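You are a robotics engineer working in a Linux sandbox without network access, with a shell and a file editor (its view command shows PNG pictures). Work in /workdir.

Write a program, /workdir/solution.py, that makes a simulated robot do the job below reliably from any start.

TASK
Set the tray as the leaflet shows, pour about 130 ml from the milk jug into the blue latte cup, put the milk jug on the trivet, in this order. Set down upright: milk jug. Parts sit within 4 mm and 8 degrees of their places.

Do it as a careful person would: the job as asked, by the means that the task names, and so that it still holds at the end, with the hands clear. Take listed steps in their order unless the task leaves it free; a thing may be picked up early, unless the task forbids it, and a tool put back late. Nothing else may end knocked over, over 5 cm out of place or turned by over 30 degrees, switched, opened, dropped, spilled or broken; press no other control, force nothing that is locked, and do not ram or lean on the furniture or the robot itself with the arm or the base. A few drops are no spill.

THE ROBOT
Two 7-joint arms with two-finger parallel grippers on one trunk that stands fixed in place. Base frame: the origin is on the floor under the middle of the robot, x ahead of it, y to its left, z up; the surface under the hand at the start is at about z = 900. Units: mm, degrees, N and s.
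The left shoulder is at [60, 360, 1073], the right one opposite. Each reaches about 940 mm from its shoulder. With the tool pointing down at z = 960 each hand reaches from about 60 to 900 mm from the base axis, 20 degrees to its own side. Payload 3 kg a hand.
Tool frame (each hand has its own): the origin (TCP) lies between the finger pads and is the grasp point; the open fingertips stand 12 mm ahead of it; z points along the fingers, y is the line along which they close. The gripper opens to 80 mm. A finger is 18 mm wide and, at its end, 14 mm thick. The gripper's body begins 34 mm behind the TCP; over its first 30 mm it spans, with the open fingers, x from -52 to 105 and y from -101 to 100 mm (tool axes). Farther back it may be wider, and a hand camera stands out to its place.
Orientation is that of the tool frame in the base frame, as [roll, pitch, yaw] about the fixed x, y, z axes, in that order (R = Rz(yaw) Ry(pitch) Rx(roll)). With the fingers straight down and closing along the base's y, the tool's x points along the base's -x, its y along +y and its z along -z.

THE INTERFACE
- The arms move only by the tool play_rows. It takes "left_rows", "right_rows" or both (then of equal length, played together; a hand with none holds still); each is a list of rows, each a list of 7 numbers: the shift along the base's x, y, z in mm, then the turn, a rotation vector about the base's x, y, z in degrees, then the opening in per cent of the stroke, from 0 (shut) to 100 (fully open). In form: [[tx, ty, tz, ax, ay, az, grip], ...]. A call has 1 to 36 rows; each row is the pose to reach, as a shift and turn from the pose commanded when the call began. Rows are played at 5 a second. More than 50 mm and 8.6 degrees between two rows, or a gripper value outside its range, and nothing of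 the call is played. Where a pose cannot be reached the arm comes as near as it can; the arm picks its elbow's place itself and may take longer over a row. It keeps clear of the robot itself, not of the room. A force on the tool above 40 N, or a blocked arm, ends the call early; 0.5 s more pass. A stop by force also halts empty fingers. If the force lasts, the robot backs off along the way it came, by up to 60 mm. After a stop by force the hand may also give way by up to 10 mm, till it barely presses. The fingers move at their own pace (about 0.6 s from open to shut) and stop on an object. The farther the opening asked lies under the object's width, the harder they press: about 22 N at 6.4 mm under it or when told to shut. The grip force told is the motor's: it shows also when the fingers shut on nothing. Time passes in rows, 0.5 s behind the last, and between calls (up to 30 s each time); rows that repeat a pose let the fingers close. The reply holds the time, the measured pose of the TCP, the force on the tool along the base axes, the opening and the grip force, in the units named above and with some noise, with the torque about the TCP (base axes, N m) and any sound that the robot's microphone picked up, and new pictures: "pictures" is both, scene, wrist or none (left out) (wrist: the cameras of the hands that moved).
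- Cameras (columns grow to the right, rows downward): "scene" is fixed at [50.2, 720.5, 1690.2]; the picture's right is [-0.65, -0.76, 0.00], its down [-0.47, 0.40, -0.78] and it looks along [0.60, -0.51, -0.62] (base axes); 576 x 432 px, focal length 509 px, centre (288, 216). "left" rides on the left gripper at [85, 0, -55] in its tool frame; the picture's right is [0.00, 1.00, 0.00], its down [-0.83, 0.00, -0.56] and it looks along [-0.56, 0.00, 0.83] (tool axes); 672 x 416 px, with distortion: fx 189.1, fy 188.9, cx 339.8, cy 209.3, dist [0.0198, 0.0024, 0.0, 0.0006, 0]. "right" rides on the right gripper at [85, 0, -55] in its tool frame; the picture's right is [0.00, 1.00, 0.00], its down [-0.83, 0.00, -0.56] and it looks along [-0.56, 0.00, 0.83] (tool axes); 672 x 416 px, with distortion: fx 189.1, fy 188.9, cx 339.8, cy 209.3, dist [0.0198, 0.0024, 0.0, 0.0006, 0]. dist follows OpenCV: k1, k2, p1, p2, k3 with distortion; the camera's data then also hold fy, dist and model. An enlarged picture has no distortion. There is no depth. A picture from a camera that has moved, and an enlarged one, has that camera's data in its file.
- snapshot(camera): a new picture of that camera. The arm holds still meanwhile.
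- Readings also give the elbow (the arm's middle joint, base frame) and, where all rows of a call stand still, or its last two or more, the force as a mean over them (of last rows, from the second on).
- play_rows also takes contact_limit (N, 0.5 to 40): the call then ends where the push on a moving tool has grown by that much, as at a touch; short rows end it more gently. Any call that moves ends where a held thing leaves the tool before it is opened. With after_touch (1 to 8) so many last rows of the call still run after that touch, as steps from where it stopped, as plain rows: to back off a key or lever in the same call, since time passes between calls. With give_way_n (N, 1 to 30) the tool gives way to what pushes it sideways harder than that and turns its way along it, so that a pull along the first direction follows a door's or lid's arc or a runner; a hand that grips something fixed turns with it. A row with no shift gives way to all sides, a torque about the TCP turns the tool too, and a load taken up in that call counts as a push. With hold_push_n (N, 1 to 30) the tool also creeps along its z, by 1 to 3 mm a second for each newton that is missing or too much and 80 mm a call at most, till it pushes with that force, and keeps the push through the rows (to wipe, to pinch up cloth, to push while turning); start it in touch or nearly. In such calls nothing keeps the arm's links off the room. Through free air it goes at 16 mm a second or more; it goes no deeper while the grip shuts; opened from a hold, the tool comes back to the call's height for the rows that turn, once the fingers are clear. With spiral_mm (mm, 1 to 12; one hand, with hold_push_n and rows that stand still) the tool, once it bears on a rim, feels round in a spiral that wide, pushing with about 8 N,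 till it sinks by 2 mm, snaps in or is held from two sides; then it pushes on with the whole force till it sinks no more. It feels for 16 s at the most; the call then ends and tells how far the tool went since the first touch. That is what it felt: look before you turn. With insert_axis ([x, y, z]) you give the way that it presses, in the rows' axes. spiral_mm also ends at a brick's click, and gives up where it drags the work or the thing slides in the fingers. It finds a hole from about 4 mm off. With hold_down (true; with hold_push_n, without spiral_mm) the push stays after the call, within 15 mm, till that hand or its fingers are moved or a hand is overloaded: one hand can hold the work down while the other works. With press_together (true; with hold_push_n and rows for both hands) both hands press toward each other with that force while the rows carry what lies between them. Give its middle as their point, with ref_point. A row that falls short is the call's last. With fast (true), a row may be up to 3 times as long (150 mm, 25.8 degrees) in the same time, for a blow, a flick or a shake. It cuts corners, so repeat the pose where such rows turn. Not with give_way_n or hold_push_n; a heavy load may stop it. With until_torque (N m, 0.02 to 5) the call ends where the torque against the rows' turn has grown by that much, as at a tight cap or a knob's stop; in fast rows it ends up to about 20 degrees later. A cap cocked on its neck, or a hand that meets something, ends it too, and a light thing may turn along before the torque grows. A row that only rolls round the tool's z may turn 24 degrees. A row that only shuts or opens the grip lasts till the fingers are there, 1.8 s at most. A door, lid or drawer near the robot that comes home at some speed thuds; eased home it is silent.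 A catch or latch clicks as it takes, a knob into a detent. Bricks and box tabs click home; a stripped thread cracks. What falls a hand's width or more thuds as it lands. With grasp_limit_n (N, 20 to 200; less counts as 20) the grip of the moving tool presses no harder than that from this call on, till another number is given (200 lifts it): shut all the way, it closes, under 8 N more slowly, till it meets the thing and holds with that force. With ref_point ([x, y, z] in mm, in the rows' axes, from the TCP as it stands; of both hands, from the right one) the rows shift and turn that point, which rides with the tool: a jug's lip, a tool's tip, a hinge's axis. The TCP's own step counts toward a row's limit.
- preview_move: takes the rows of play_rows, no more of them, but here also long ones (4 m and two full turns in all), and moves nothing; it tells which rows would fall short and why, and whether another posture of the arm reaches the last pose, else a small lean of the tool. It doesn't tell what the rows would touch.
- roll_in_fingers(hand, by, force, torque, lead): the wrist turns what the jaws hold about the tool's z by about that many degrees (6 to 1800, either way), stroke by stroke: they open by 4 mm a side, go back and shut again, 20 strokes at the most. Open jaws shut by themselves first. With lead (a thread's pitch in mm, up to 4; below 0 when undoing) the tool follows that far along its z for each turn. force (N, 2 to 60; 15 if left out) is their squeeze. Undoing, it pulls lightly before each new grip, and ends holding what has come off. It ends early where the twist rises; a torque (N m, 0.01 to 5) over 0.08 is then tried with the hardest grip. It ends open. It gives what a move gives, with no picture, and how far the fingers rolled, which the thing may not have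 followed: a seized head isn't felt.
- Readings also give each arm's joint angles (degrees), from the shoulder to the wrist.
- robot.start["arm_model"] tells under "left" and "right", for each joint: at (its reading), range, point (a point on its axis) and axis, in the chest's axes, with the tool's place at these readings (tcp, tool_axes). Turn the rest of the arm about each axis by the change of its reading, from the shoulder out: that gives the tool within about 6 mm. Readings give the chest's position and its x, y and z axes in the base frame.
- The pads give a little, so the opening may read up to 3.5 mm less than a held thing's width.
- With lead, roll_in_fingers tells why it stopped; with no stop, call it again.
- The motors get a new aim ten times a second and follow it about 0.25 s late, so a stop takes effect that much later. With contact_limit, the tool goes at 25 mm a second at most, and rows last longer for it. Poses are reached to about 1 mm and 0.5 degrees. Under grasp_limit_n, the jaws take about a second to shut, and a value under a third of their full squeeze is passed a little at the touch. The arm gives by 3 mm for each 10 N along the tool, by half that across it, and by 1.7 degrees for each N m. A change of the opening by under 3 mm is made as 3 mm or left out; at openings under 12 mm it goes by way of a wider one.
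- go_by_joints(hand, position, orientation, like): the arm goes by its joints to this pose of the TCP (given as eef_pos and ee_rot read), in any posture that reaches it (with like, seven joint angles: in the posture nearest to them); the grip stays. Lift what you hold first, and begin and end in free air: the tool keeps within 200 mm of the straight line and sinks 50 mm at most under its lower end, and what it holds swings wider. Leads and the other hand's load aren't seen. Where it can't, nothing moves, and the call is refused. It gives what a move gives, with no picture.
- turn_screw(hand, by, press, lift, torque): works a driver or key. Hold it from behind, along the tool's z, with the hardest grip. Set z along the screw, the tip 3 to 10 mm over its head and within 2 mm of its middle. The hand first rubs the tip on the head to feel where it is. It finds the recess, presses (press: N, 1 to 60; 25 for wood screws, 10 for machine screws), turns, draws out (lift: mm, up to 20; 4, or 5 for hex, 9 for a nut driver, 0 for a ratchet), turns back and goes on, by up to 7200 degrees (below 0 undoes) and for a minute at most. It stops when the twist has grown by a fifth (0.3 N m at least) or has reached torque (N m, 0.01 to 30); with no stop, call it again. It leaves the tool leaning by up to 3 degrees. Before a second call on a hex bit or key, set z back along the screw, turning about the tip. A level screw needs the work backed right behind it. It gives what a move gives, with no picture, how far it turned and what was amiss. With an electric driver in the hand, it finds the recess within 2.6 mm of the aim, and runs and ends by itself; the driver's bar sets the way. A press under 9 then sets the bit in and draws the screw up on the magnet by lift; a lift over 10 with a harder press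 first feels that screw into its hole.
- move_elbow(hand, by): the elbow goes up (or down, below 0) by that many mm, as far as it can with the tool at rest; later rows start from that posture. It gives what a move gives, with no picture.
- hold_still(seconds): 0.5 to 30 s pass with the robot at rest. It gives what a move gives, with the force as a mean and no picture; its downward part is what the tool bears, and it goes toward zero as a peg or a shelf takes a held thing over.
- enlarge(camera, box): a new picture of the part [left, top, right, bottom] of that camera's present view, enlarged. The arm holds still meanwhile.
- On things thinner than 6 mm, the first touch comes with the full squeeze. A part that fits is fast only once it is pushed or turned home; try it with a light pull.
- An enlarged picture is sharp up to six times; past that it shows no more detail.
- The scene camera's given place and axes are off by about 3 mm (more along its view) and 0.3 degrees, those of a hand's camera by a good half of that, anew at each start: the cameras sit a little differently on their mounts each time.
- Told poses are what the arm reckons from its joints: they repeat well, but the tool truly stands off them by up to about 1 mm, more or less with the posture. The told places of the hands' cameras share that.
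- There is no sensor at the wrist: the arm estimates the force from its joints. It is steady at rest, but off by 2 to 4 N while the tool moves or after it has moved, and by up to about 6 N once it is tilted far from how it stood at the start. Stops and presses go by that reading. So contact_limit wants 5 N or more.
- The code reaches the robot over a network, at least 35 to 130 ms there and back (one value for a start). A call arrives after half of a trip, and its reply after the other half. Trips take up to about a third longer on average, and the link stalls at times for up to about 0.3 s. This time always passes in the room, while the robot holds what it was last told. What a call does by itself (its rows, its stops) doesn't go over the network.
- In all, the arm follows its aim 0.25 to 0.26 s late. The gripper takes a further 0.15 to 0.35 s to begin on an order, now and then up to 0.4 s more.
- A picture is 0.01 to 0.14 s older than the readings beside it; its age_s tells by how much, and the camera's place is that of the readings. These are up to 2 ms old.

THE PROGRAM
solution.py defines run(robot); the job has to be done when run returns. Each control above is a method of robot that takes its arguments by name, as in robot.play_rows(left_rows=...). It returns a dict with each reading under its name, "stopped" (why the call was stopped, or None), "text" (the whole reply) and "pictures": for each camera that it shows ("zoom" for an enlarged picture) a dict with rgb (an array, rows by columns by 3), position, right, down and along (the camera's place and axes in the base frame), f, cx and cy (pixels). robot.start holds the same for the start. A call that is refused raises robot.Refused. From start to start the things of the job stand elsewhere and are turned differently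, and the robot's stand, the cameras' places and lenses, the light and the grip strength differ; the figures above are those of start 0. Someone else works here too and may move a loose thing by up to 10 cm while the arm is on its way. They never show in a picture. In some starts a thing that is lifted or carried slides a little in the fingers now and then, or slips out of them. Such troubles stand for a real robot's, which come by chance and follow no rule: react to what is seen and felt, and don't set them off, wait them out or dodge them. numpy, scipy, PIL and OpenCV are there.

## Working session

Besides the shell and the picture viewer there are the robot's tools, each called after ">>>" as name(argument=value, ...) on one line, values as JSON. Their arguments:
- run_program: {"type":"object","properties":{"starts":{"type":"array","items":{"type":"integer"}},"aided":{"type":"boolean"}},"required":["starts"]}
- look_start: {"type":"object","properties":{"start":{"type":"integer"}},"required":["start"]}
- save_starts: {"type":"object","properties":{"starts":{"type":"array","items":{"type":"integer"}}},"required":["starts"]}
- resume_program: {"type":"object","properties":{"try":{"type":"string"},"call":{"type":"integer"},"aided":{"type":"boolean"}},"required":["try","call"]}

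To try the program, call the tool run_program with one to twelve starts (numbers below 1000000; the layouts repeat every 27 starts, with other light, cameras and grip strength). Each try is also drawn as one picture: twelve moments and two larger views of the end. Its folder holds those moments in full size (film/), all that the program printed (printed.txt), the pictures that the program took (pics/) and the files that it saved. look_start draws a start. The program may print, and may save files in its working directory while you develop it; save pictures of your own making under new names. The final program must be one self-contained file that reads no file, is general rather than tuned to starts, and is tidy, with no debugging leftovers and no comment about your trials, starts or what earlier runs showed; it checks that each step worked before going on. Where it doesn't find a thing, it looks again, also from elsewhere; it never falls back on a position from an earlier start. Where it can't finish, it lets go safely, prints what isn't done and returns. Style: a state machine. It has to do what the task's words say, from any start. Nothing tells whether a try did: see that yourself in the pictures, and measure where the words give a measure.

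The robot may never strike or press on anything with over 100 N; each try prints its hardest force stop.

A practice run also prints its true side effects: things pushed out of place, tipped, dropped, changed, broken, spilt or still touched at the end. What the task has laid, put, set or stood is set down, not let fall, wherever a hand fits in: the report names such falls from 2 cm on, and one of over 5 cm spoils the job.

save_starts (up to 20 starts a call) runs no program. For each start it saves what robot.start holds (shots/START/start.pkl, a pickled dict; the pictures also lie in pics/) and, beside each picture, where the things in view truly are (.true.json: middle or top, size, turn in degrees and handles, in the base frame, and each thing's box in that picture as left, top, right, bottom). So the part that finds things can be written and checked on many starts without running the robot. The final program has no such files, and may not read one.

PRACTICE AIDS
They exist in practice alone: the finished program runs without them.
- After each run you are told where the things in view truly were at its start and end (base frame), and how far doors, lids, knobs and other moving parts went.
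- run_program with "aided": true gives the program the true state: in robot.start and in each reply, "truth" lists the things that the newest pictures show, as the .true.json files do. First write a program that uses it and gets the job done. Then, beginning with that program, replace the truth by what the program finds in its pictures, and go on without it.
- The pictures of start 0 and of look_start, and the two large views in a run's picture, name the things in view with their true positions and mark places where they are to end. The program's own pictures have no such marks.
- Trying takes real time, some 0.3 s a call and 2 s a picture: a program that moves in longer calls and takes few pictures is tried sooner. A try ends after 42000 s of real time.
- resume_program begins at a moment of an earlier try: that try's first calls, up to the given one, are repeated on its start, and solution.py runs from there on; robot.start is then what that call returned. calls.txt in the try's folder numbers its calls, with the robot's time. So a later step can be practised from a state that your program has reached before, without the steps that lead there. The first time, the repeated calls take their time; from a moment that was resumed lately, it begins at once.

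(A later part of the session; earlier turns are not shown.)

```bash
cd /workdir && wc -l src/*.py && cat src/00_head.py src/10_geometry.py src/20_arm.py
```

```text
    9 src/00_head.py
  207 src/10_geometry.py
  293 src/20_arm.py
  142 src/30_things.py
  105 src/40_views.py
  226 src/50_fit.py
   64 src/55_looks.py
  152 src/60_scout.py
  438 src/70_errands.py
  131 src/80_pour.py
  178 src/90_service.py
 1945 total
"""Latte service: sets the tray as the leaflet shows, pours the milk and puts the jug on the trivet."""

from collections import namedtuple

import cv2
import numpy as np
from scipy.spatial.transform import Rotation


# ---------------------------------------------------------------- geometry

UP = np.array([0.0, 0.0, 1.0])
DOWN = np.diag([-1.0, 1.0, -1.0])


def vec(*values):
    return np.array(values if len(values) > 1 else values[0], float)


def squared(v):
    return np.einsum("...i,...i", v, v)


def length(v):
    return np.sqrt(squared(v))


def unit(v):
    return v / np.maximum(length(v), 1e-9)[..., None]


def wrapped(angle, period=360.0):
    return (angle + period / 2) % period - period / 2


def bearing(v):
    return np.degrees(np.arctan2(v[..., 1], v[..., 0]))


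def frame(position=(0, 0, 0), axes=np.eye(3)):
    """Poses are 4 x 4 matrices; all helpers also take stacks of them."""
    position = np.asarray(position, float)
    pose = np.zeros(np.broadcast_shapes(position.shape[:-1], axes.shape[:-2]) + (4, 4))
    pose[..., :3, :3], pose[..., :3, 3], pose[..., 3, 3] = axes, position, 1.0
    return pose


def shift(x=0.0, y=0.0, z=0.0):
    return frame(np.stack(np.broadcast_arrays(x, y, z), -1))


def turn(rotation_vector):
    v = np.array(rotation_vector, float)
    axes = Rotation.from_rotvec(v.reshape(-1, 3), degrees=True).as_matrix()
    return frame(axes=axes.reshape(v.shape + (3,)))


def rx(angle):
    return turn(np.multiply.outer(angle, (1, 0, 0)))


def ry(angle):
    return turn(np.multiply.outer(angle, (0, 1, 0)))


def rz(angle):
    return turn(np.multiply.outer(angle, (0, 0, 1)))


def about(point, motion):
    """The motion, made about that point instead of the origin."""
    return frame(point) @ motion @ frame(-np.asarray(point, float))


def place_of(pose):
    return pose[..., :3, 3]


def yaw_of(pose):
    return bearing(pose[..., :3, 0])


def tilt_of(pose):
    return np.degrees(np.arccos(np.clip(pose[..., 2, 2], -1, 1)))


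def inverse(pose):
    return np.linalg.inv(pose)


def apply(pose, points):
    return points @ np.swapaxes(pose[..., :3, :3], -1, -2) + pose[..., None, :3, 3]


def at(pose, x=0.0, y=0.0, z=0.0):
    return place_of(pose @ shift(x, y, z))


def turn_between(a, b):
    """The rotation vector, in base axes, that takes the axes of a to those of b."""
    change = b[..., :3, :3] @ np.swapaxes(a[..., :3, :3], -1, -2)
    return Rotation.from_matrix(change.reshape(-1, 3, 3)).as_rotvec(degrees=True).reshape(change.shape[:-1])


def near(a, b, millimetres, degrees):
    return length(place_of(a) - place_of(b)) <= millimetres and length(turn_between(a, b)) <= degrees


def lean_and_spin(pose):
    """Splits a pose's rotation into turn(lean) @ rz(spin)."""
    lean = unit(np.cross(UP, pose[..., :3, 2])) * tilt_of(pose)[..., None]
    return lean, yaw_of(turn(-lean) @ pose)


def upright(pose):
    return frame(place_of(pose)) @ rz(lean_and_spin(pose)[1])


def glide(a, b, count, long_way=False):
    """Poses on the way from a to b. Lean and spin blend apart, so what is upright stays so."""
    (lean_a, spin_a), (lean_b, spin_b) = lean_and_spin(a), lean_and_spin(b)
    spin = wrapped(spin_b - spin_a)
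    if long_way:
        spin = spin - 360 * np.sign(spin)
    part = np.arange(1, count + 1) / count

    def blend(first, last):
        return first[..., None, :] + (last - first)[..., None, :] * part[:, None]

    return (frame(blend(place_of(a), place_of(b))) @ turn(blend(lean_a, lean_b))
            @ rz(np.asarray(spin_a)[..., None] + np.asarray(spin)[..., None] * part))


def grid(*choices):
    """Every combination of the choices, as one flat array for each."""
    return [g.ravel().astype(float) for g in np.meshgrid(*choices, indexing="ij")]


def cheapest(costs, count):
    """The indices of the lowest finite costs."""
    order = np.argsort(costs)[:count]
    return order[np.isfinite(costs[order])]


def square(middle, half):
    """The corners of a level square."""
    return middle + np.stack(grid((-half, half), (-half, half), (0,)), -1)


def hand_axes(heading=0.0, tilt=0.0, roll=0.0):
    """Fingers down, then leant toward the heading; at roll 0 the camera trails the fingers."""
    return rz(heading) @ ry(-np.asarray(tilt)) @ frame(axes=DOWN) @ rz(roll)


class Solid:
    """A box or a cylinder that the hands keep clear of, by a margin."""

    def __init__(self, pose, half, is_round, margin=0.0):
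        self.pose, self.half, self.is_round, self.margin = pose, vec(half), is_round, margin

    def placed(self, pose, margin=0.0):
        return Solid(pose @ self.pose, self.half, self.is_round, self.margin + margin)

    def gap(self, points):
        local = (points - place_of(self.pose)) @ self.pose[:3, :3]
        x, y, z = np.moveaxis(np.abs(local) - self.half, -1, 0)
        if self.is_round:
            x, y = np.hypot(local[..., 0], local[..., 1]) - self.half[0], np.minimum(z, 0)
        outside = np.sqrt(np.maximum(x, 0) ** 2 + np.maximum(y, 0) ** 2 + np.maximum(z, 0) ** 2)
        return outside + np.minimum(np.maximum(np.maximum(x, y), z), 0) - self.margin

    def blocks(self, eye, points):
        """Whether the solid stands between the eye and each point."""
        start = (eye - place_of(self.pose)) @ self.pose[:3, :3]
        ray = (points - eye) @ self.pose[:3, :3] + 1e-9
        crossings = np.stack([(-self.half - start) / ray, (self.half - start) / ray])
        enter, leave = crossings.min(0).max(-1), crossings.max(0).min(-1)
        if self.is_round:
            flat = (ray[..., :2] ** 2).sum(-1)
            nearest = -ray[..., :2] @ start[:2] / flat
            chord = np.sqrt(np.maximum(nearest ** 2 + (self.half[0] ** 2 - start[:2] @ start[:2]) / flat, 0))
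            enter, leave = np.maximum(enter, nearest - chord), np.minimum(leave, nearest + chord)
        return np.maximum(enter, 0) < np.minimum(leave, 0.995)

    def skin(self, spacing=24.0):
        """Points spread over the surface."""
        steps = [np.linspace(-h, h, int(2 * h / spacing) + 2) for h in self.half]
        if self.is_round:
            angle, z = grid(np.linspace(0, 2 * np.pi, int(7 * self.half[0] / spacing) + 6), steps[2])
            points = np.stack([self.half[0] * np.cos(angle), self.half[0] * np.sin(angle), z], -1)
        else:
            points = np.stack(grid(*steps), -1)
            points = points[(np.abs(points) > self.half - 1e-6).any(1)]
        return apply(self.pose, points)


def box(x, y, z, margin=0.0):
    span = vec(x, y, z)
    return Solid(frame(span.mean(1)), np.abs(span[:, 1] - span[:, 0]) / 2, False, margin)


def disc(radius, z, margin=0.0):
    return Solid(shift(z=np.mean(z)), (radius, radius, (z[1] - z[0]) / 2), True, margin)


def rod(a, b, radius, margin=0.0):
    a, b = vec(a), vec(b)
    along = unit(b - a)
    lean = unit(np.cross(UP, along)) * np.degrees(np.arccos(along[2]))
    return Solid(frame((a + b) / 2) @ turn(lean), (radius, radius, length(b - a) / 2), True, margin)


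def clearance(solids, points, radius=0.0):
    """The least gap between the solids and each set of points (or of balls with that radius)."""
    gaps = [(solid.gap(points) - radius).min(-1) for solid in solids]
    return np.min(gaps, 0) if gaps else np.full(points.shape[:-2], np.inf)
# ---------------------------------------------------------------- arms

FULL_OPENING = 80.0
FINGERTIP = 12.5
PAD_MIDDLE = 4.0
EMPTY = frame(axes=DOWN)
HAND = [
    box((-20, 20), (-101, 101), (-34, -56)),
    box((-30, 30), (-101, 101), (-56, -112)),
    box((-52, -30), (-18, 18), (-45, -80)),
    box((30, 105), (-18, 18), (-45, -80)),
    disc(50, (-230, -112)),
    box((-25, 25), (-95, -50), (-115, -160)),
]
HAND_BODY = np.concatenate([solid.skin() for solid in HAND])
LINK_RADIUS = 66.0
READY_JOINTS = (0, -20, 0, 108, 0, 88, 0)


class Trouble(Exception):
    """A step did not go as it should."""


class Lost(Trouble):
    """A thing is not where it was."""

    def __init__(self, name):
        super().__init__(f"the {name} is not where it was")
        self.name = name


class Stopped(Trouble):
    """The robot cut a move short."""


class Stuck(Trouble):
    """An arm can't get where it should."""


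def hand_skin(opening):
    """Points on the hand, in the tool frame."""
    x, side, z = grid((-9, 9), (-1, 1), (FINGERTIP, -4.5, -22))
    inner = np.stack([x, side * opening / 2, z], -1)
    outer = np.stack([x, side * (opening / 2 + np.where(z < -10, 25, 14)), z], -1)
    return np.concatenate([inner, outer, HAND_BODY])


def finger_solids(opening):
    """The fingers and the plate that they run on, in the tool frame."""
    solids = [box((-25, 25), (-101, 101), (-34, -56))]
    for side in (-1, 1):
        inner = side * (opening / 2 - 1)
        solids += [box((-10, 10), (inner, inner + side * 16), (-5, FINGERTIP + 1)),
                   box((-12, 12), (inner, inner + side * 28), (-34, -5))]
    return solids


def crowding(solids, points, radius=0.0):
    """Grows as a way passes a solid closer than its ends do, and is infinite if it runs into one."""
    cost = 0.0
    for solid in solids:
        if solid.gap(points.mean(1)).min() > length(np.ptp(points[0], axis=0)) + radius:
            continue
        gaps = solid.gap(points).min(1) - radius
        ends = min(gaps[0], gaps[-1]) - 1.5
        if gaps.min() < min(0, ends):
            return np.inf
        cost += 0.05 * max(0, min(15, ends) - gaps.min())
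    return cost


class Kinematics:
    """Foretells the joint angles along a path: the arm moves its joints as little as it can."""

    def __init__(self, start, side):
        model = start["arm_model"][side]
        chest = frame(start["chest position"], vec(start["chest axes"]).T)
        self.zero, self.limits = vec(model["at"]), vec(model["range"]).T
        self.points = apply(chest, vec(model["point"]))
        self.axes = unit(vec(model["axis"]) @ chest[:3, :3].T)
        self.tool = chest @ frame(model["tcp"], vec(model["tool_axes"]).T)
        self.cross = np.cross(np.eye(3), self.axes[:, None, :])

    def forward(self, joints):
        """The tool poses, and the points and axes of the joints, for a stack of joint angles."""
        angle = np.radians(joints - self.zero)[..., None, None]
        turns = np.eye(3) + np.sin(angle) * self.cross + (1 - np.cos(angle)) * (self.cross @ self.cross)
        points, axes = np.empty((2, len(joints), 7, 3))
        rotation, offset = np.eye(3), np.zeros(3)
        for i in range(7):
            points[:, i], axes[:, i] = rotation @ self.points[i] + offset, rotation @ self.axes[i]
            rotation = rotation @ turns[:, i]
            offset = points[:, i] - rotation @ self.points[i]
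        return frame(offset, rotation) @ self.tool, points, axes

    def track(self, joints, paths):
        """The joint angles along each path, and how much the worst posture on it strains the arm."""
        joints = np.array(np.broadcast_to(joints, (len(paths), 7)))
        history, strain, slack = [], np.zeros(len(paths)), np.maximum(2 - self.margins(joints), 0)
        for goal in np.swapaxes(paths, 0, 1):
            for _ in range(3):
                pose, points, axes = self.forward(joints)
                twist = np.cross(pose[:, :3, :3], goal[:, :3, :3], axis=1).sum(2) / 2
                error = np.concatenate([(place_of(goal) - place_of(pose)) / 300, twist], 1)
                rates = np.concatenate([np.cross(axes, place_of(pose)[:, None] - points) / 300, axes], 2)
                pull = np.linalg.solve(np.swapaxes(rates, 1, 2) @ rates + 1e-3 * np.eye(6), error[..., None])
                joints = joints + np.clip(np.degrees(rates @ pull)[..., 0], -25, 25)
            history.append(joints)
            strain = np.maximum(strain, self.strain(joints, slack) + np.where(length(error) > 0.006, np.inf, 0))
        return np.stack(history, 1), strain

    def margins(self, joints):
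        """The degrees left to each joint's limits, to a stretched elbow and to a straight wrist."""
        low, high = self.limits
        return np.concatenate([joints - low - 5, high - joints - 5, 2 * (joints[:, [3]] - 38), joints[:, [5]] - 12], 1)

    def strain(self, joints, slack=0.0):
        margins = self.margins(joints) + slack
        return np.where(margins.min(1) < 0, np.inf, (np.maximum(1 - margins / 25, 0) ** 2).sum(1))

    def rate(self, joints, goals, in_hand=EMPTY):
        """What it costs to bring the tool from these joint angles to each goal, and the joint angles there."""
        joints = np.broadcast_to(joints, (len(goals), 7))
        starts = self.forward(joints)[0]
        costs, ends = [], []
        for long_way in (False, True):
            paths = glide(starts @ in_hand, goals @ in_hand, 14, long_way) @ inverse(in_hand)[..., None, :, :]
            history, strain = self.track(joints, paths)
            costs.append(strain + np.abs(history[:, -1] - joints).max(1) / 600)
            ends.append(history[:, -1])
        return np.min(costs, 0), np.array(ends)[np.argmin(costs, 0), np.arange(len(goals))]

    def links(self, joints):
        """The middles of balls that cover the forearm and the wrist."""
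        points = self.forward(joints)[1]
        part = np.linspace(0, 1, 6)[:, None]
        return points[:, [3]] * (1 - part) + points[:, [4]] * part


class Stance:
    """An arm's posture and load, as they are or as they would be."""

    def __init__(self, kinematics, joints, pose, opening, held=None, in_hand=EMPTY):
        self.kinematics, self.joints, self.pose, self.in_hand = kinematics, joints, pose, in_hand
        load = [apply(in_hand, solid.skin(16)) for solid in SHAPES.get(held, ())]
        self.skin = np.concatenate([hand_skin(opening)] + load)

    def along(self, path):
        """The joint angles along a path, and the strain on it."""
        history, strain = self.kinematics.track(self.joints, np.array(path)[None])
        return history[0], strain[0]

    def crowding(self, path, history, solids):
        links = self.kinematics.links(np.concatenate([[self.joints], history]))
        return (crowding(solids, links, LINK_RADIUS)
                + crowding(solids, apply(np.concatenate([[self.pose], path]), self.skin)))

    def route(self, goal, solids):
        """A low, free way to the goal: up or back, across and down. None if there is none."""
        a, b = self.pose @ self.in_hand, goal @ self.in_hand
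        rise, back_a, back_b = grid((0, 15, 30, 55, 95, 150, 230, 320), (0, 100, 220), (0, 100, 220))
        height = min(a[2, 3], b[2, 3]) + rise

        def corner(end, back):
            inward = unit(self.kinematics.points[0, :2] - end[:2, 3])
            return shift(back * inward[0], back * inward[1], np.maximum(height - end[2, 3], 0)) @ end

        first, second = corner(a, back_a), corner(b, back_b)
        paths = np.concatenate([np.concatenate(
            [glide(a, first, 6), glide(first, second, 24, long_way), glide(second, b, 6)], 1)
            for long_way in (False, True)]) @ inverse(self.in_hand)
        history, strain = self.kinematics.track(self.joints, paths)
        detour = np.tile(rise / 1000 + (back_a + back_b) / 1500, 2)
        costs = strain + detour + np.abs(history[:, -1] - self.joints).max(1) / 600
        best, least = None, np.inf
        for i in np.argsort(costs):
            if costs[i] >= least:
                break
            cost = costs[i] + self.crowding(paths[i], history[i], solids)
            if cost < least:
                best, least = paths[i], cost
        return best


class Link:
    """Calls the robot and keeps its newest readings."""

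    def __init__(self, robot):
        self.robot, self.readings = robot, dict(robot.start)

    def call(self, name, **arguments):
        try:
            reply = getattr(self.robot, name)(**arguments)
        except self.robot.Refused as refusal:
            raise Trouble(f"{name} was refused: {refusal}") from None
        self.readings.update(reply)
        return reply


class Arm:
    def __init__(self, link, side):
        self.link, self.side = link, side
        self.kinematics = Kinematics(link.readings, side)
        self.asked_opening = min(self.opening, FULL_OPENING)
        self.held, self.in_hand, self.home = None, EMPTY, self.pose
        self.camera = Camera(self, link.readings["pictures"][side])

    def reading(self, name):
        return self.link.readings[f"{self.side}_{name}"]

    @property
    def pose(self):
        axes = Rotation.from_euler("xyz", self.reading("ee_rot"), degrees=True).as_matrix()
        return frame(self.reading("eef_pos"), axes)

    @property
    def joints(self):
        return vec(self.reading("joint angles"))

    @property
    def opening(self):
        return self.reading("opening")

    @property
    def stance(self):
        opening = max(self.asked_opening if not self.held else 0, self.opening)
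        return Stance(self.kinematics, self.joints, self.pose, opening, self.held, self.in_hand)

    def limbs(self, margin=0.0):
        shoulder, elbow, wrist = self.kinematics.forward(self.joints[None])[1][0, [0, 3, 4]]
        return [rod(shoulder, elbow, LINK_RADIUS, margin),
                rod(elbow, wrist + 60 * unit(wrist - elbow), LINK_RADIUS, margin)]

    def solids(self):
        """This arm as an obstacle to the other."""
        return [box((-55, 105), (-101, 101), (-260, FINGERTIP)).placed(self.pose, 25), *self.limbs(39)]

    def blinds(self):
        """What of this arm can hide things from the other's camera."""
        hand = [*HAND, *finger_solids(self.opening), disc(LINK_RADIUS, (-330, -200))]
        return [solid.placed(self.pose) for solid in hand] + self.limbs()

    def play(self, poses, **options):
        """Plays one call. Returns why it was stopped, if it was."""
        now = self.pose
        grip = np.full((len(poses), 1), 100 * self.asked_opening / FULL_OPENING)
        rows = np.concatenate([place_of(poses) - place_of(now), turn_between(now, poses), grip], 1)
        return self.link.call("play_rows", **{f"{self.side}_rows": rows.round(3).tolist()}, **options)["stopped"]

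    def set_opening(self, opening, rows=2, **options):
        self.asked_opening = float(np.clip(opening, 0, FULL_OPENING))
        self.play(np.array([self.pose] * rows), **options)

    def follow(self, path, pace=1.0, touch=None):
        """Moves the tool along the poses, easing in and out. Returns whether it ended at a touch."""
        path = np.concatenate([[self.pose], np.reshape(path, (-1, 4, 4))])
        steps, turns = np.diff(place_of(path), axis=0), turn_between(path[:-1], path[1:])
        rows = np.maximum(np.maximum(length(steps) / 36, length(turns) / 6.2) / pace, 1e-6)
        clock = np.concatenate([[0], np.cumsum(rows)])
        calls = int(np.ceil(clock[-1] / 34))
        count = int(np.ceil(clock[-1] / calls))
        part = np.arange(1, count + 1) / count
        if touch is None:
            part = 0.4 * part + 0.6 * part ** 2 * (3 - 2 * part)
        for call in range(calls):
            index = np.interp((call + part) * clock[-1] / calls, clock, np.arange(len(path)))
            before = np.minimum(index.astype(int), len(steps) - 1)
            share = (index - before)[:, None]
            poses = frame(place_of(path[before]) + share * steps[before],
                          (turn(share * turns[before]) @ path[before])[:, :3, :3])
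            stopped = self.play(poses, **({"contact_limit": touch} if touch else {}))
            if stopped and touch:
                return True
            if stopped:
                raise Stopped(f"the {self.side} arm was stopped: {stopped}")
            if not near(self.pose, poses[-1], 8, 4):
                raise Stuck(f"the {self.side} arm fell short")
        return False

    def settle_at(self, pose, pace=0.5):
        """Goes to a near pose, and once more if it stands off."""
        self.follow(pose, pace)
        if not near(self.pose, pose, 0.6, 1):
            self.follow(pose, pace)

    def raise_elbow(self):
        self.link.call("move_elbow", hand=self.side, by=250)

    def relax(self):
        """Brings the arm back to its easiest posture, with the tool where it is."""
        if np.abs(self.joints - READY_JOINTS).max() > 20:
            self.link.call("go_by_joints", hand=self.side, position=self.reading("eef_pos"),
                           orientation=self.reading("ee_rot"), like=list(READY_JOINTS))
```

```bash
cd /workdir && cat src/30_things.py src/60_scout.py
```

```text
# ---------------------------------------------------------------- the things

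TRAY, TRIVET, MACHINE = "serving board", "trivet", "espresso machine"
SAUCER, CUP, JUG, SPOON = "latte saucer", "blue latte cup", "milk jug", "latte spoon"
BISCUIT_DISH, BISCUIT, SUGAR_DISH, SUGAR = "biscuit dish", "almond biscuit", "sugar dish", "sugar lump"

COUNTER_TOP = 900.0
BOARD_TOP = COUNTER_TOP + 9.5
WORKTOP = box((-2000, 2000), (-2000, 2000), (0, BOARD_TOP))

# A thing's frame has its origin under the middle of its foot, z up and x toward its handle.
SHAPES = {
    TRAY: [box((-165, 165), (-95, 95), (0, 16), 0.5)],
    TRIVET: [disc(56, (0, 8), 1)],
    SAUCER: [disc(70, (15, 21), 3), disc(50, (7, 15), 3), disc(30, (0, 7), 3)],
    BISCUIT_DISH: [disc(29, (11, 22), 0.5), disc(23, (0, 11), 0.5)],
    SUGAR_DISH: [disc(24, (10, 19), 0.5), disc(18, (0, 10), 0.5)],
    BISCUIT: [disc(16.5, (0, 19), 3)],
    SUGAR: [box((-8, 8), (-8, 8), (0, 16), 3)],
    SPOON: [box((-60, 60), (-11, 11), (0, 8), 4)],
    CUP: [disc(50, (25, 65), 3), disc(40, (0, 25), 3), box((45, 85), (-6, 6), (15, 60), 3)],
    JUG: [disc(44, (0, 70), 3), disc(42, (70, 110), 3),
          box((41, 77), (-9, 9), (28, 104), 4), box((-58, -35), (-12, 12), (90, 110), 5)],
}

# Measured from the spot under the machine's power button: its body, its drip tray, its filter handle,
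# the things along the wall, and the room that the leaflet leans in.
FURNITURE = [
    box((-18, 400), (-178, 92), (0, 560), 15),
    box((-57, 0), (-178, 92), (0, 61), 8),
    rod((-105, -65, 193), (0, -94, 208), 14, 20),
    box((85, 400), (-900, -178), (0, 150), 10),
    box((0, 330), (70, 600), (-200, 0)).placed(shift(x=-400) @ ry(-54), 8),
    box((-210, 400), (70, 600), (0, 268), 8),
]
# Till the machine is found, the hands stay high and near the robot.
UNSEEN = [box((730, 2000), (-2000, 2000), (0, 1500)), box((300, 2000), (-2000, 2000), (0, COUNTER_TOP + 280))]

# The leaflet's steps and then the jug: what each goes on, its place there, and the turn after which it looks the same.
PLACES = {
    SAUCER: (TRAY, shift(-78, 0, 11), 0),
    BISCUIT_DISH: (TRAY, shift(48, 34, 11), 0),
    BISCUIT: (BISCUIT_DISH, shift(z=8), 0),
    SUGAR_DISH: (TRAY, shift(122, 34, 11), 0),
    SUGAR: (SUGAR_DISH, shift(z=8), 90),
    SPOON: (TRAY, shift(80, -52, 11), 360),
    CUP: (SAUCER, shift(z=8) @ rz(180), 360),
    JUG: (TRIVET, shift(z=8), 0),
}
PARKING = {"left": shift(330, 400, 1270) @ EMPTY, "right": shift(330, -400, 1270) @ EMPTY}


class Room:
    """Where the things are believed to be, and the ways between them."""

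    def __init__(self, arms):
        self.arms, self.poses, self.machine = arms, {}, None

    def other(self, arm):
        return self.arms[arm is self.arms[0]]

    def holder(self, name):
        return next((arm for arm in self.arms if arm.held == name), None)

    def pose(self, name):
        arm = self.holder(name)
        return arm.pose @ arm.in_hand if arm else self.poses[name]

    def goal(self, name):
        """A thing's place. Where its base sits a hair off its own, that is halfway between the two."""
        base, place, _ = PLACES[name]
        spot = place_of(self.poses[base])
        if base in PLACES and length(place_of(self.goal(base)) - spot) < 3.5:
            spot = (spot + place_of(self.goal(base))) / 2
        return frame(spot) @ rz(yaw_of(self.poses[TRAY])) @ place

    def offset(self, name):
        """How far a thing is from its place: sideways and upward in mm, turned and tilted in degrees."""
        pose, period = inverse(self.goal(name)) @ self.pose(name), PLACES[name][2]
        middle = at(pose, *LOOKS[name].middle) - LOOKS[name].middle
        turned = abs(wrapped(lean_and_spin(pose)[1], period)) if period else 0.0
        return vec(length(middle[:2]), abs(middle[2]), turned, tilt_of(pose))

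    def riders(self, name):
        """What stands in its place on the thing, or on that in turn."""
        parts = [part for part, (base, _, _) in PLACES.items() if base == name and {base, part} <= set(self.poses)
                 and not self.holder(part) and self.offset(part)[0] < 12]
        return parts + [rider for part in parts for rider in self.riders(part)]

    def note(self, name, pose):
        """Takes in a sighting. What stands on the thing has moved with it."""
        if name in self.poses:
            old = self.poses[name]
            motion = pose @ inverse(old) if name == TRAY else frame(place_of(pose) - place_of(old))
            for part in self.riders(name):
                self.poses[part] = motion @ self.poses[part]
        self.poses[name] = pose
        arm = self.holder(name)
        if arm:
            arm.in_hand = inverse(arm.pose) @ pose

    def top(self, name):
        return place_of(self.pose(name))[2] + max(place_of(solid.pose)[2] + solid.half[2] for solid in SHAPES[name])

    def things(self, without=()):
        return [solid.placed(self.pose(name)) for name in self.poses if name not in without for solid in SHAPES[name]]

    def furniture(self):
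        return UNSEEN if self.machine is None else [solid.placed(self.machine) for solid in FURNITURE]

    def solids(self, without=()):
        return [WORKTOP] + self.furniture() + self.things(without)

    def obstacles(self, arm):
        return self.solids([arm.held]) + self.other(arm).solids()

    def move(self, arm, goals, pace=1.0):
        """Moves the tool to the first of the goals that has a free way. Returns whether one had."""
        for goal in goals:
            way = arm.stance.route(goal, self.obstacles(arm))
            if way is not None:
                arm.follow(way, pace)
                return True
        return False

    def park(self, arm):
        if not near(arm.pose, PARKING[arm.side], 10, 5):
            if not self.move(arm, [PARKING[arm.side]]):
                raise Stuck(f"the {arm.side} arm has no way out")
            arm.relax()

    def untangle(self):
        """Lifts the empty hands clear of the things, whatever their arms' postures, and unwinds the arms."""
        for arm in [arm for arm in self.arms if not arm.held]:
            back, aside = grid((0, -80, -160), vec(0, 80, 160) * np.sign(PARKING[arm.side][1, 3]))
            ways = glide(arm.pose, shift(back, aside, max(1270 - arm.pose[2, 3], 0)) @ arm.pose, 30)
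            solids, skin = self.obstacles(arm), arm.stance.skin
            costs = vec([crowding(solids, apply(np.concatenate([[arm.pose], way]), skin)) for way in ways])
            for way in ways[cheapest(costs - np.abs(aside) / 1000, 1)]:
                arm.play(way)
            if arm.pose[2, 3] > 1200 and arm.pose[0, 3] < 560:
                arm.relax()
# ---------------------------------------------------------------- finding things

# Where the left camera stands, from what it looks at (the right one opposite), and how much wider it then searches.
VIEWPOINTS = [((-140, 195, 420), 1.0), ((-40, 170, 340), 1.4), ((-270, 190, 330), 1.9)]
LOOKOUTS = {"left": shift(400, 300, 1290) @ EMPTY, "right": shift(400, -120, 1290) @ EMPTY}
SHOWS_WELL = 0.4


class Scout:
    """Finds the things with the cameras on the hands, and keeps the room up to date."""

    def __init__(self, room):
        self.room, self.arms = room, room.arms
        self.letdowns = []

    def survey(self):
        """Finds the tray, then what stands behind it, then what lies to its right."""
        room = self.room
        counter = np.stack(grid(range(300, 830, 8), range(-160, 500, 8), (COUNTER_TOP,)), -1)
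        for arm in self.arms:
            arm.asked_opening = FULL_OPENING
            room.move(arm, [LOOKOUTS[arm.side]])
        for arm in self.arms:
            arm.camera.calibrate(counter, counter[(counter[:, 0] > 480) & (counter[:, 1] < 420)])
        if not self.spot(TRAY, self.views(counter, self.arms), counter.mean(0), 400):
            self.find([TRAY], counter.mean(0), 300)
        tray = place_of(room.poses[TRAY])
        self.find([CUP, JUG, MACHINE], tray + (170, -10, 0), 190, stand_off=(-70, -30, 0))
        self.track(TRAY, self.arms)
        self.find([SAUCER, BISCUIT_DISH, SUGAR_DISH, SPOON, BISCUIT, SUGAR], tray + (30, -370, 9), 230)
        self.find([TRIVET], tray + (280, -270, 0), 150, stand_off=(-150, 0, 0))

    def post(self, arm, eye, points):
        """Brings a hand's camera near the eye, to look at the points. Returns whether it got there."""
        return self.room.move(arm, arm.camera.stands(eye, points, self.room.obstacles(arm))[:6])

    def station(self, middle, half, eye):
        """Posts the free hands on both sides of a square, first the one that has to give way."""
        leftward = middle[1] > np.mean([place_of(arm.pose)[1] for arm in self.arms])
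        for arm in self.arms if leftward else self.arms[::-1]:
            if not arm.held:
                side = 1 if arm.side == "left" else -1
                self.post(arm, middle + eye * (1, side, 1), square(middle, min(half, 170)))

    def views(self, points, arms):
        return [arm.camera.view(points, self.room.other(arm).blinds()) for arm in arms if arm.camera.faces(points)]

    def close_ups(self, name, pose, arms):
        skin = np.concatenate([solid.skin(30) for solid in SHAPES[name]])
        return self.views(apply(pose, skin + 14 * unit(skin - LOOKS[name].middle)), arms)

    def blinds(self, name):
        """What may hide the thing."""
        return self.room.things([name, PLACES.get(name, (None,))[0]])

    def find(self, names, middle, half, stand_off=(0, 0, 0)):
        """Searches for things round the middle; those that don't show, further out and from elsewhere."""
        for eye, growth in VIEWPOINTS:
            self.station(middle + stand_off, half, vec(eye))
            reach = half * growth
            count = int(np.ceil(2 * reach / max(260, 7 * min(LOOKS[name].size for name in names))))
            steps = reach * ((2 * np.arange(count) + 1) / count - 1)
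            views = [view for x, y in zip(*grid(steps, steps))
                     for view in self.views(square(middle + (x, y, 15), reach / count + 15), self.arms)]
            names = [name for name in names if not (
                self.spot_machine(growth) if name == MACHINE else self.spot(name, views, middle, reach))]
            if not names:
                return
        raise Trouble(f"can't find the {' or the '.join(names)}")

    def find_again(self, name):
        """Searches for a thing that is no longer where it was."""
        middle = place_of(self.room.poses[name]) * (1, 1, 0) + BOARD_TOP * UP
        self.letdowns.append((name, at(self.room.poses[name], *LOOKS[name].middle)))
        self.find([name], middle - 9 * UP * (not LOOKS[name].lean), 130)

    def review(self, names):
        """Looks at things that stand together from above, and searches for those that have gone."""
        places = np.array([place_of(self.room.poses[name]) for name in names])
        self.station((places.min(0) + places.max(0)) / 2, 150, vec(VIEWPOINTS[0][0]))
        for name in names:
            if self.track(name, self.arms) is False:
                self.find_again(name)

    def credit(self, name, pose):
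        """How likely it is that the thing lies there, for all else that is known."""
        room, middle = self.room, at(pose, *LOOKS[name].middle)[None]
        if middle[0, 2] < COUNTER_TOP + 3 or room.machine is not None and clearance(room.furniture()[:4], middle) < -10:
            return 0.0
        credit = 0.93 ** sum(what == name and length(where - middle[0]) < 10 for what, where in self.letdowns)
        if name in PLACES and PLACES[name][0] in room.poses and length(place_of(pose - room.goal(name))) > 12:
            others = room.things([name, *room.riders(name)])
            credit *= 0.7 if clearance(others, place_of(pose)[None] + 3 * UP) < -0.5 else 1.0
        return credit

    def spot(self, name, views, middle, half):
        """Looks for the thing in the views, then closely at the likeliest places. Returns whether it is there."""
        look = LOOKS[name]
        found = [(merit * self.credit(name, pose), pose) for pose, merit in search(look, views, middle, half)]
        found.sort(key=lambda pair: -pair[0])
        best, most = None, SHOWS_WELL
        for merit, pose in found[:3]:
            if merit > max(0.25, 0.8 * found[0][0]):
                close_ups = self.close_ups(name, pose, self.arms)
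                starts = jitter(pose, look, np.minimum(look.freedom[:3], 1.5), np.minimum(look.freedom[3:], 6), 20)
                pose, close_merit = identify(look, starts, close_ups, 2.0, self.blinds(name) if name == TRAY else ())
                merit = (merit + 2 * close_merit * self.credit(name, pose)) / 3
                if merit > most:
                    best, most = pose, merit
        if best is not None:
            self.room.note(name, face_up(best) if name == SUGAR else best)
        return best is not None

    def spot_machine(self, growth):
        """Looks for the machine's drip tray behind the tray, the cup and the jug."""
        room, look = self.room, LOOKS[MACHINE]
        behind = {TRAY: (305, 108, 0), CUP: (120, 56, 0), JUG: (133, 180, 0)}
        guess = np.median([place_of(room.poses[name]) + behind[name] for name in behind if name in room.poses], 0)
        guess[2], reach = COUNTER_TOP, 42 * growth
        views = self.views(guess + np.stack(grid((-120, 50), (-230, 140), (0, 70)), -1), self.arms)
        starts = frame(guess) @ shift(*grid(np.arange(-reach, reach, 7), np.arange(-reach, reach, 10)))
        best = max(fit(look, starts, views, 3, vec(20, 20, 1.5, 0.1, 0.1, 1), room.things()),
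                   key=lambda match: match.share - length(place_of(match.pose) - guess) / 600)
        if best.share > SHOWS_WELL:
            room.machine = best.pose
        return best.share > SHOWS_WELL

    def track(self, name, arms, views=None):
        """Looks whether a thing is about where it is believed to be, and notes where just.

        Returns whether it is, or None if too little of it is in sight to tell.
        """
        look, belief, blinds = LOOKS[name], self.room.pose(name), self.blinds(name)
        views = [view for view in views or self.close_ups(name, belief, arms) if look.in_sight(belief, view, blinds)]
        if not views:
            return None
        loose = bool(look.lean or self.room.holder(name))
        sway = 5 if loose and look.bulk is None else 0.4
        close = vec(6, 6, 1.2, sway, sway, 6 if loose else 3)
        far = close * (4, 4, 6, 3, 3, 3) if loose else close * (4, 4, 1, 1, 1, 4)
        drift = len(views) > 1
        starts = jitter(belief, look, close[:3] / 3.5, close[3:] / 2)
        match = best_fit(look, starts, views, 2.0, close, blinds, drift, belief)
        starts = np.concatenate([jitter(belief, look, far[:3] / 3.5, far[3:] / 2, 36), match.pose @ rz(vec(look.spins))])
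        rival = best_fit(look, starts, views, 3.5, far, blinds, drift)
        pose, share, _ = rival if rival.evidence > match.evidence + 0.05 else match
        if share < SHOWS_WELL:
            return False
        if len(look.spins) == 1:
            pose = pose @ rz(-lean_and_spin(inverse(belief) @ pose)[1])
        self.room.note(name, face_up(pose) if name == SUGAR and not self.room.holder(name) else pose)
        return True
```

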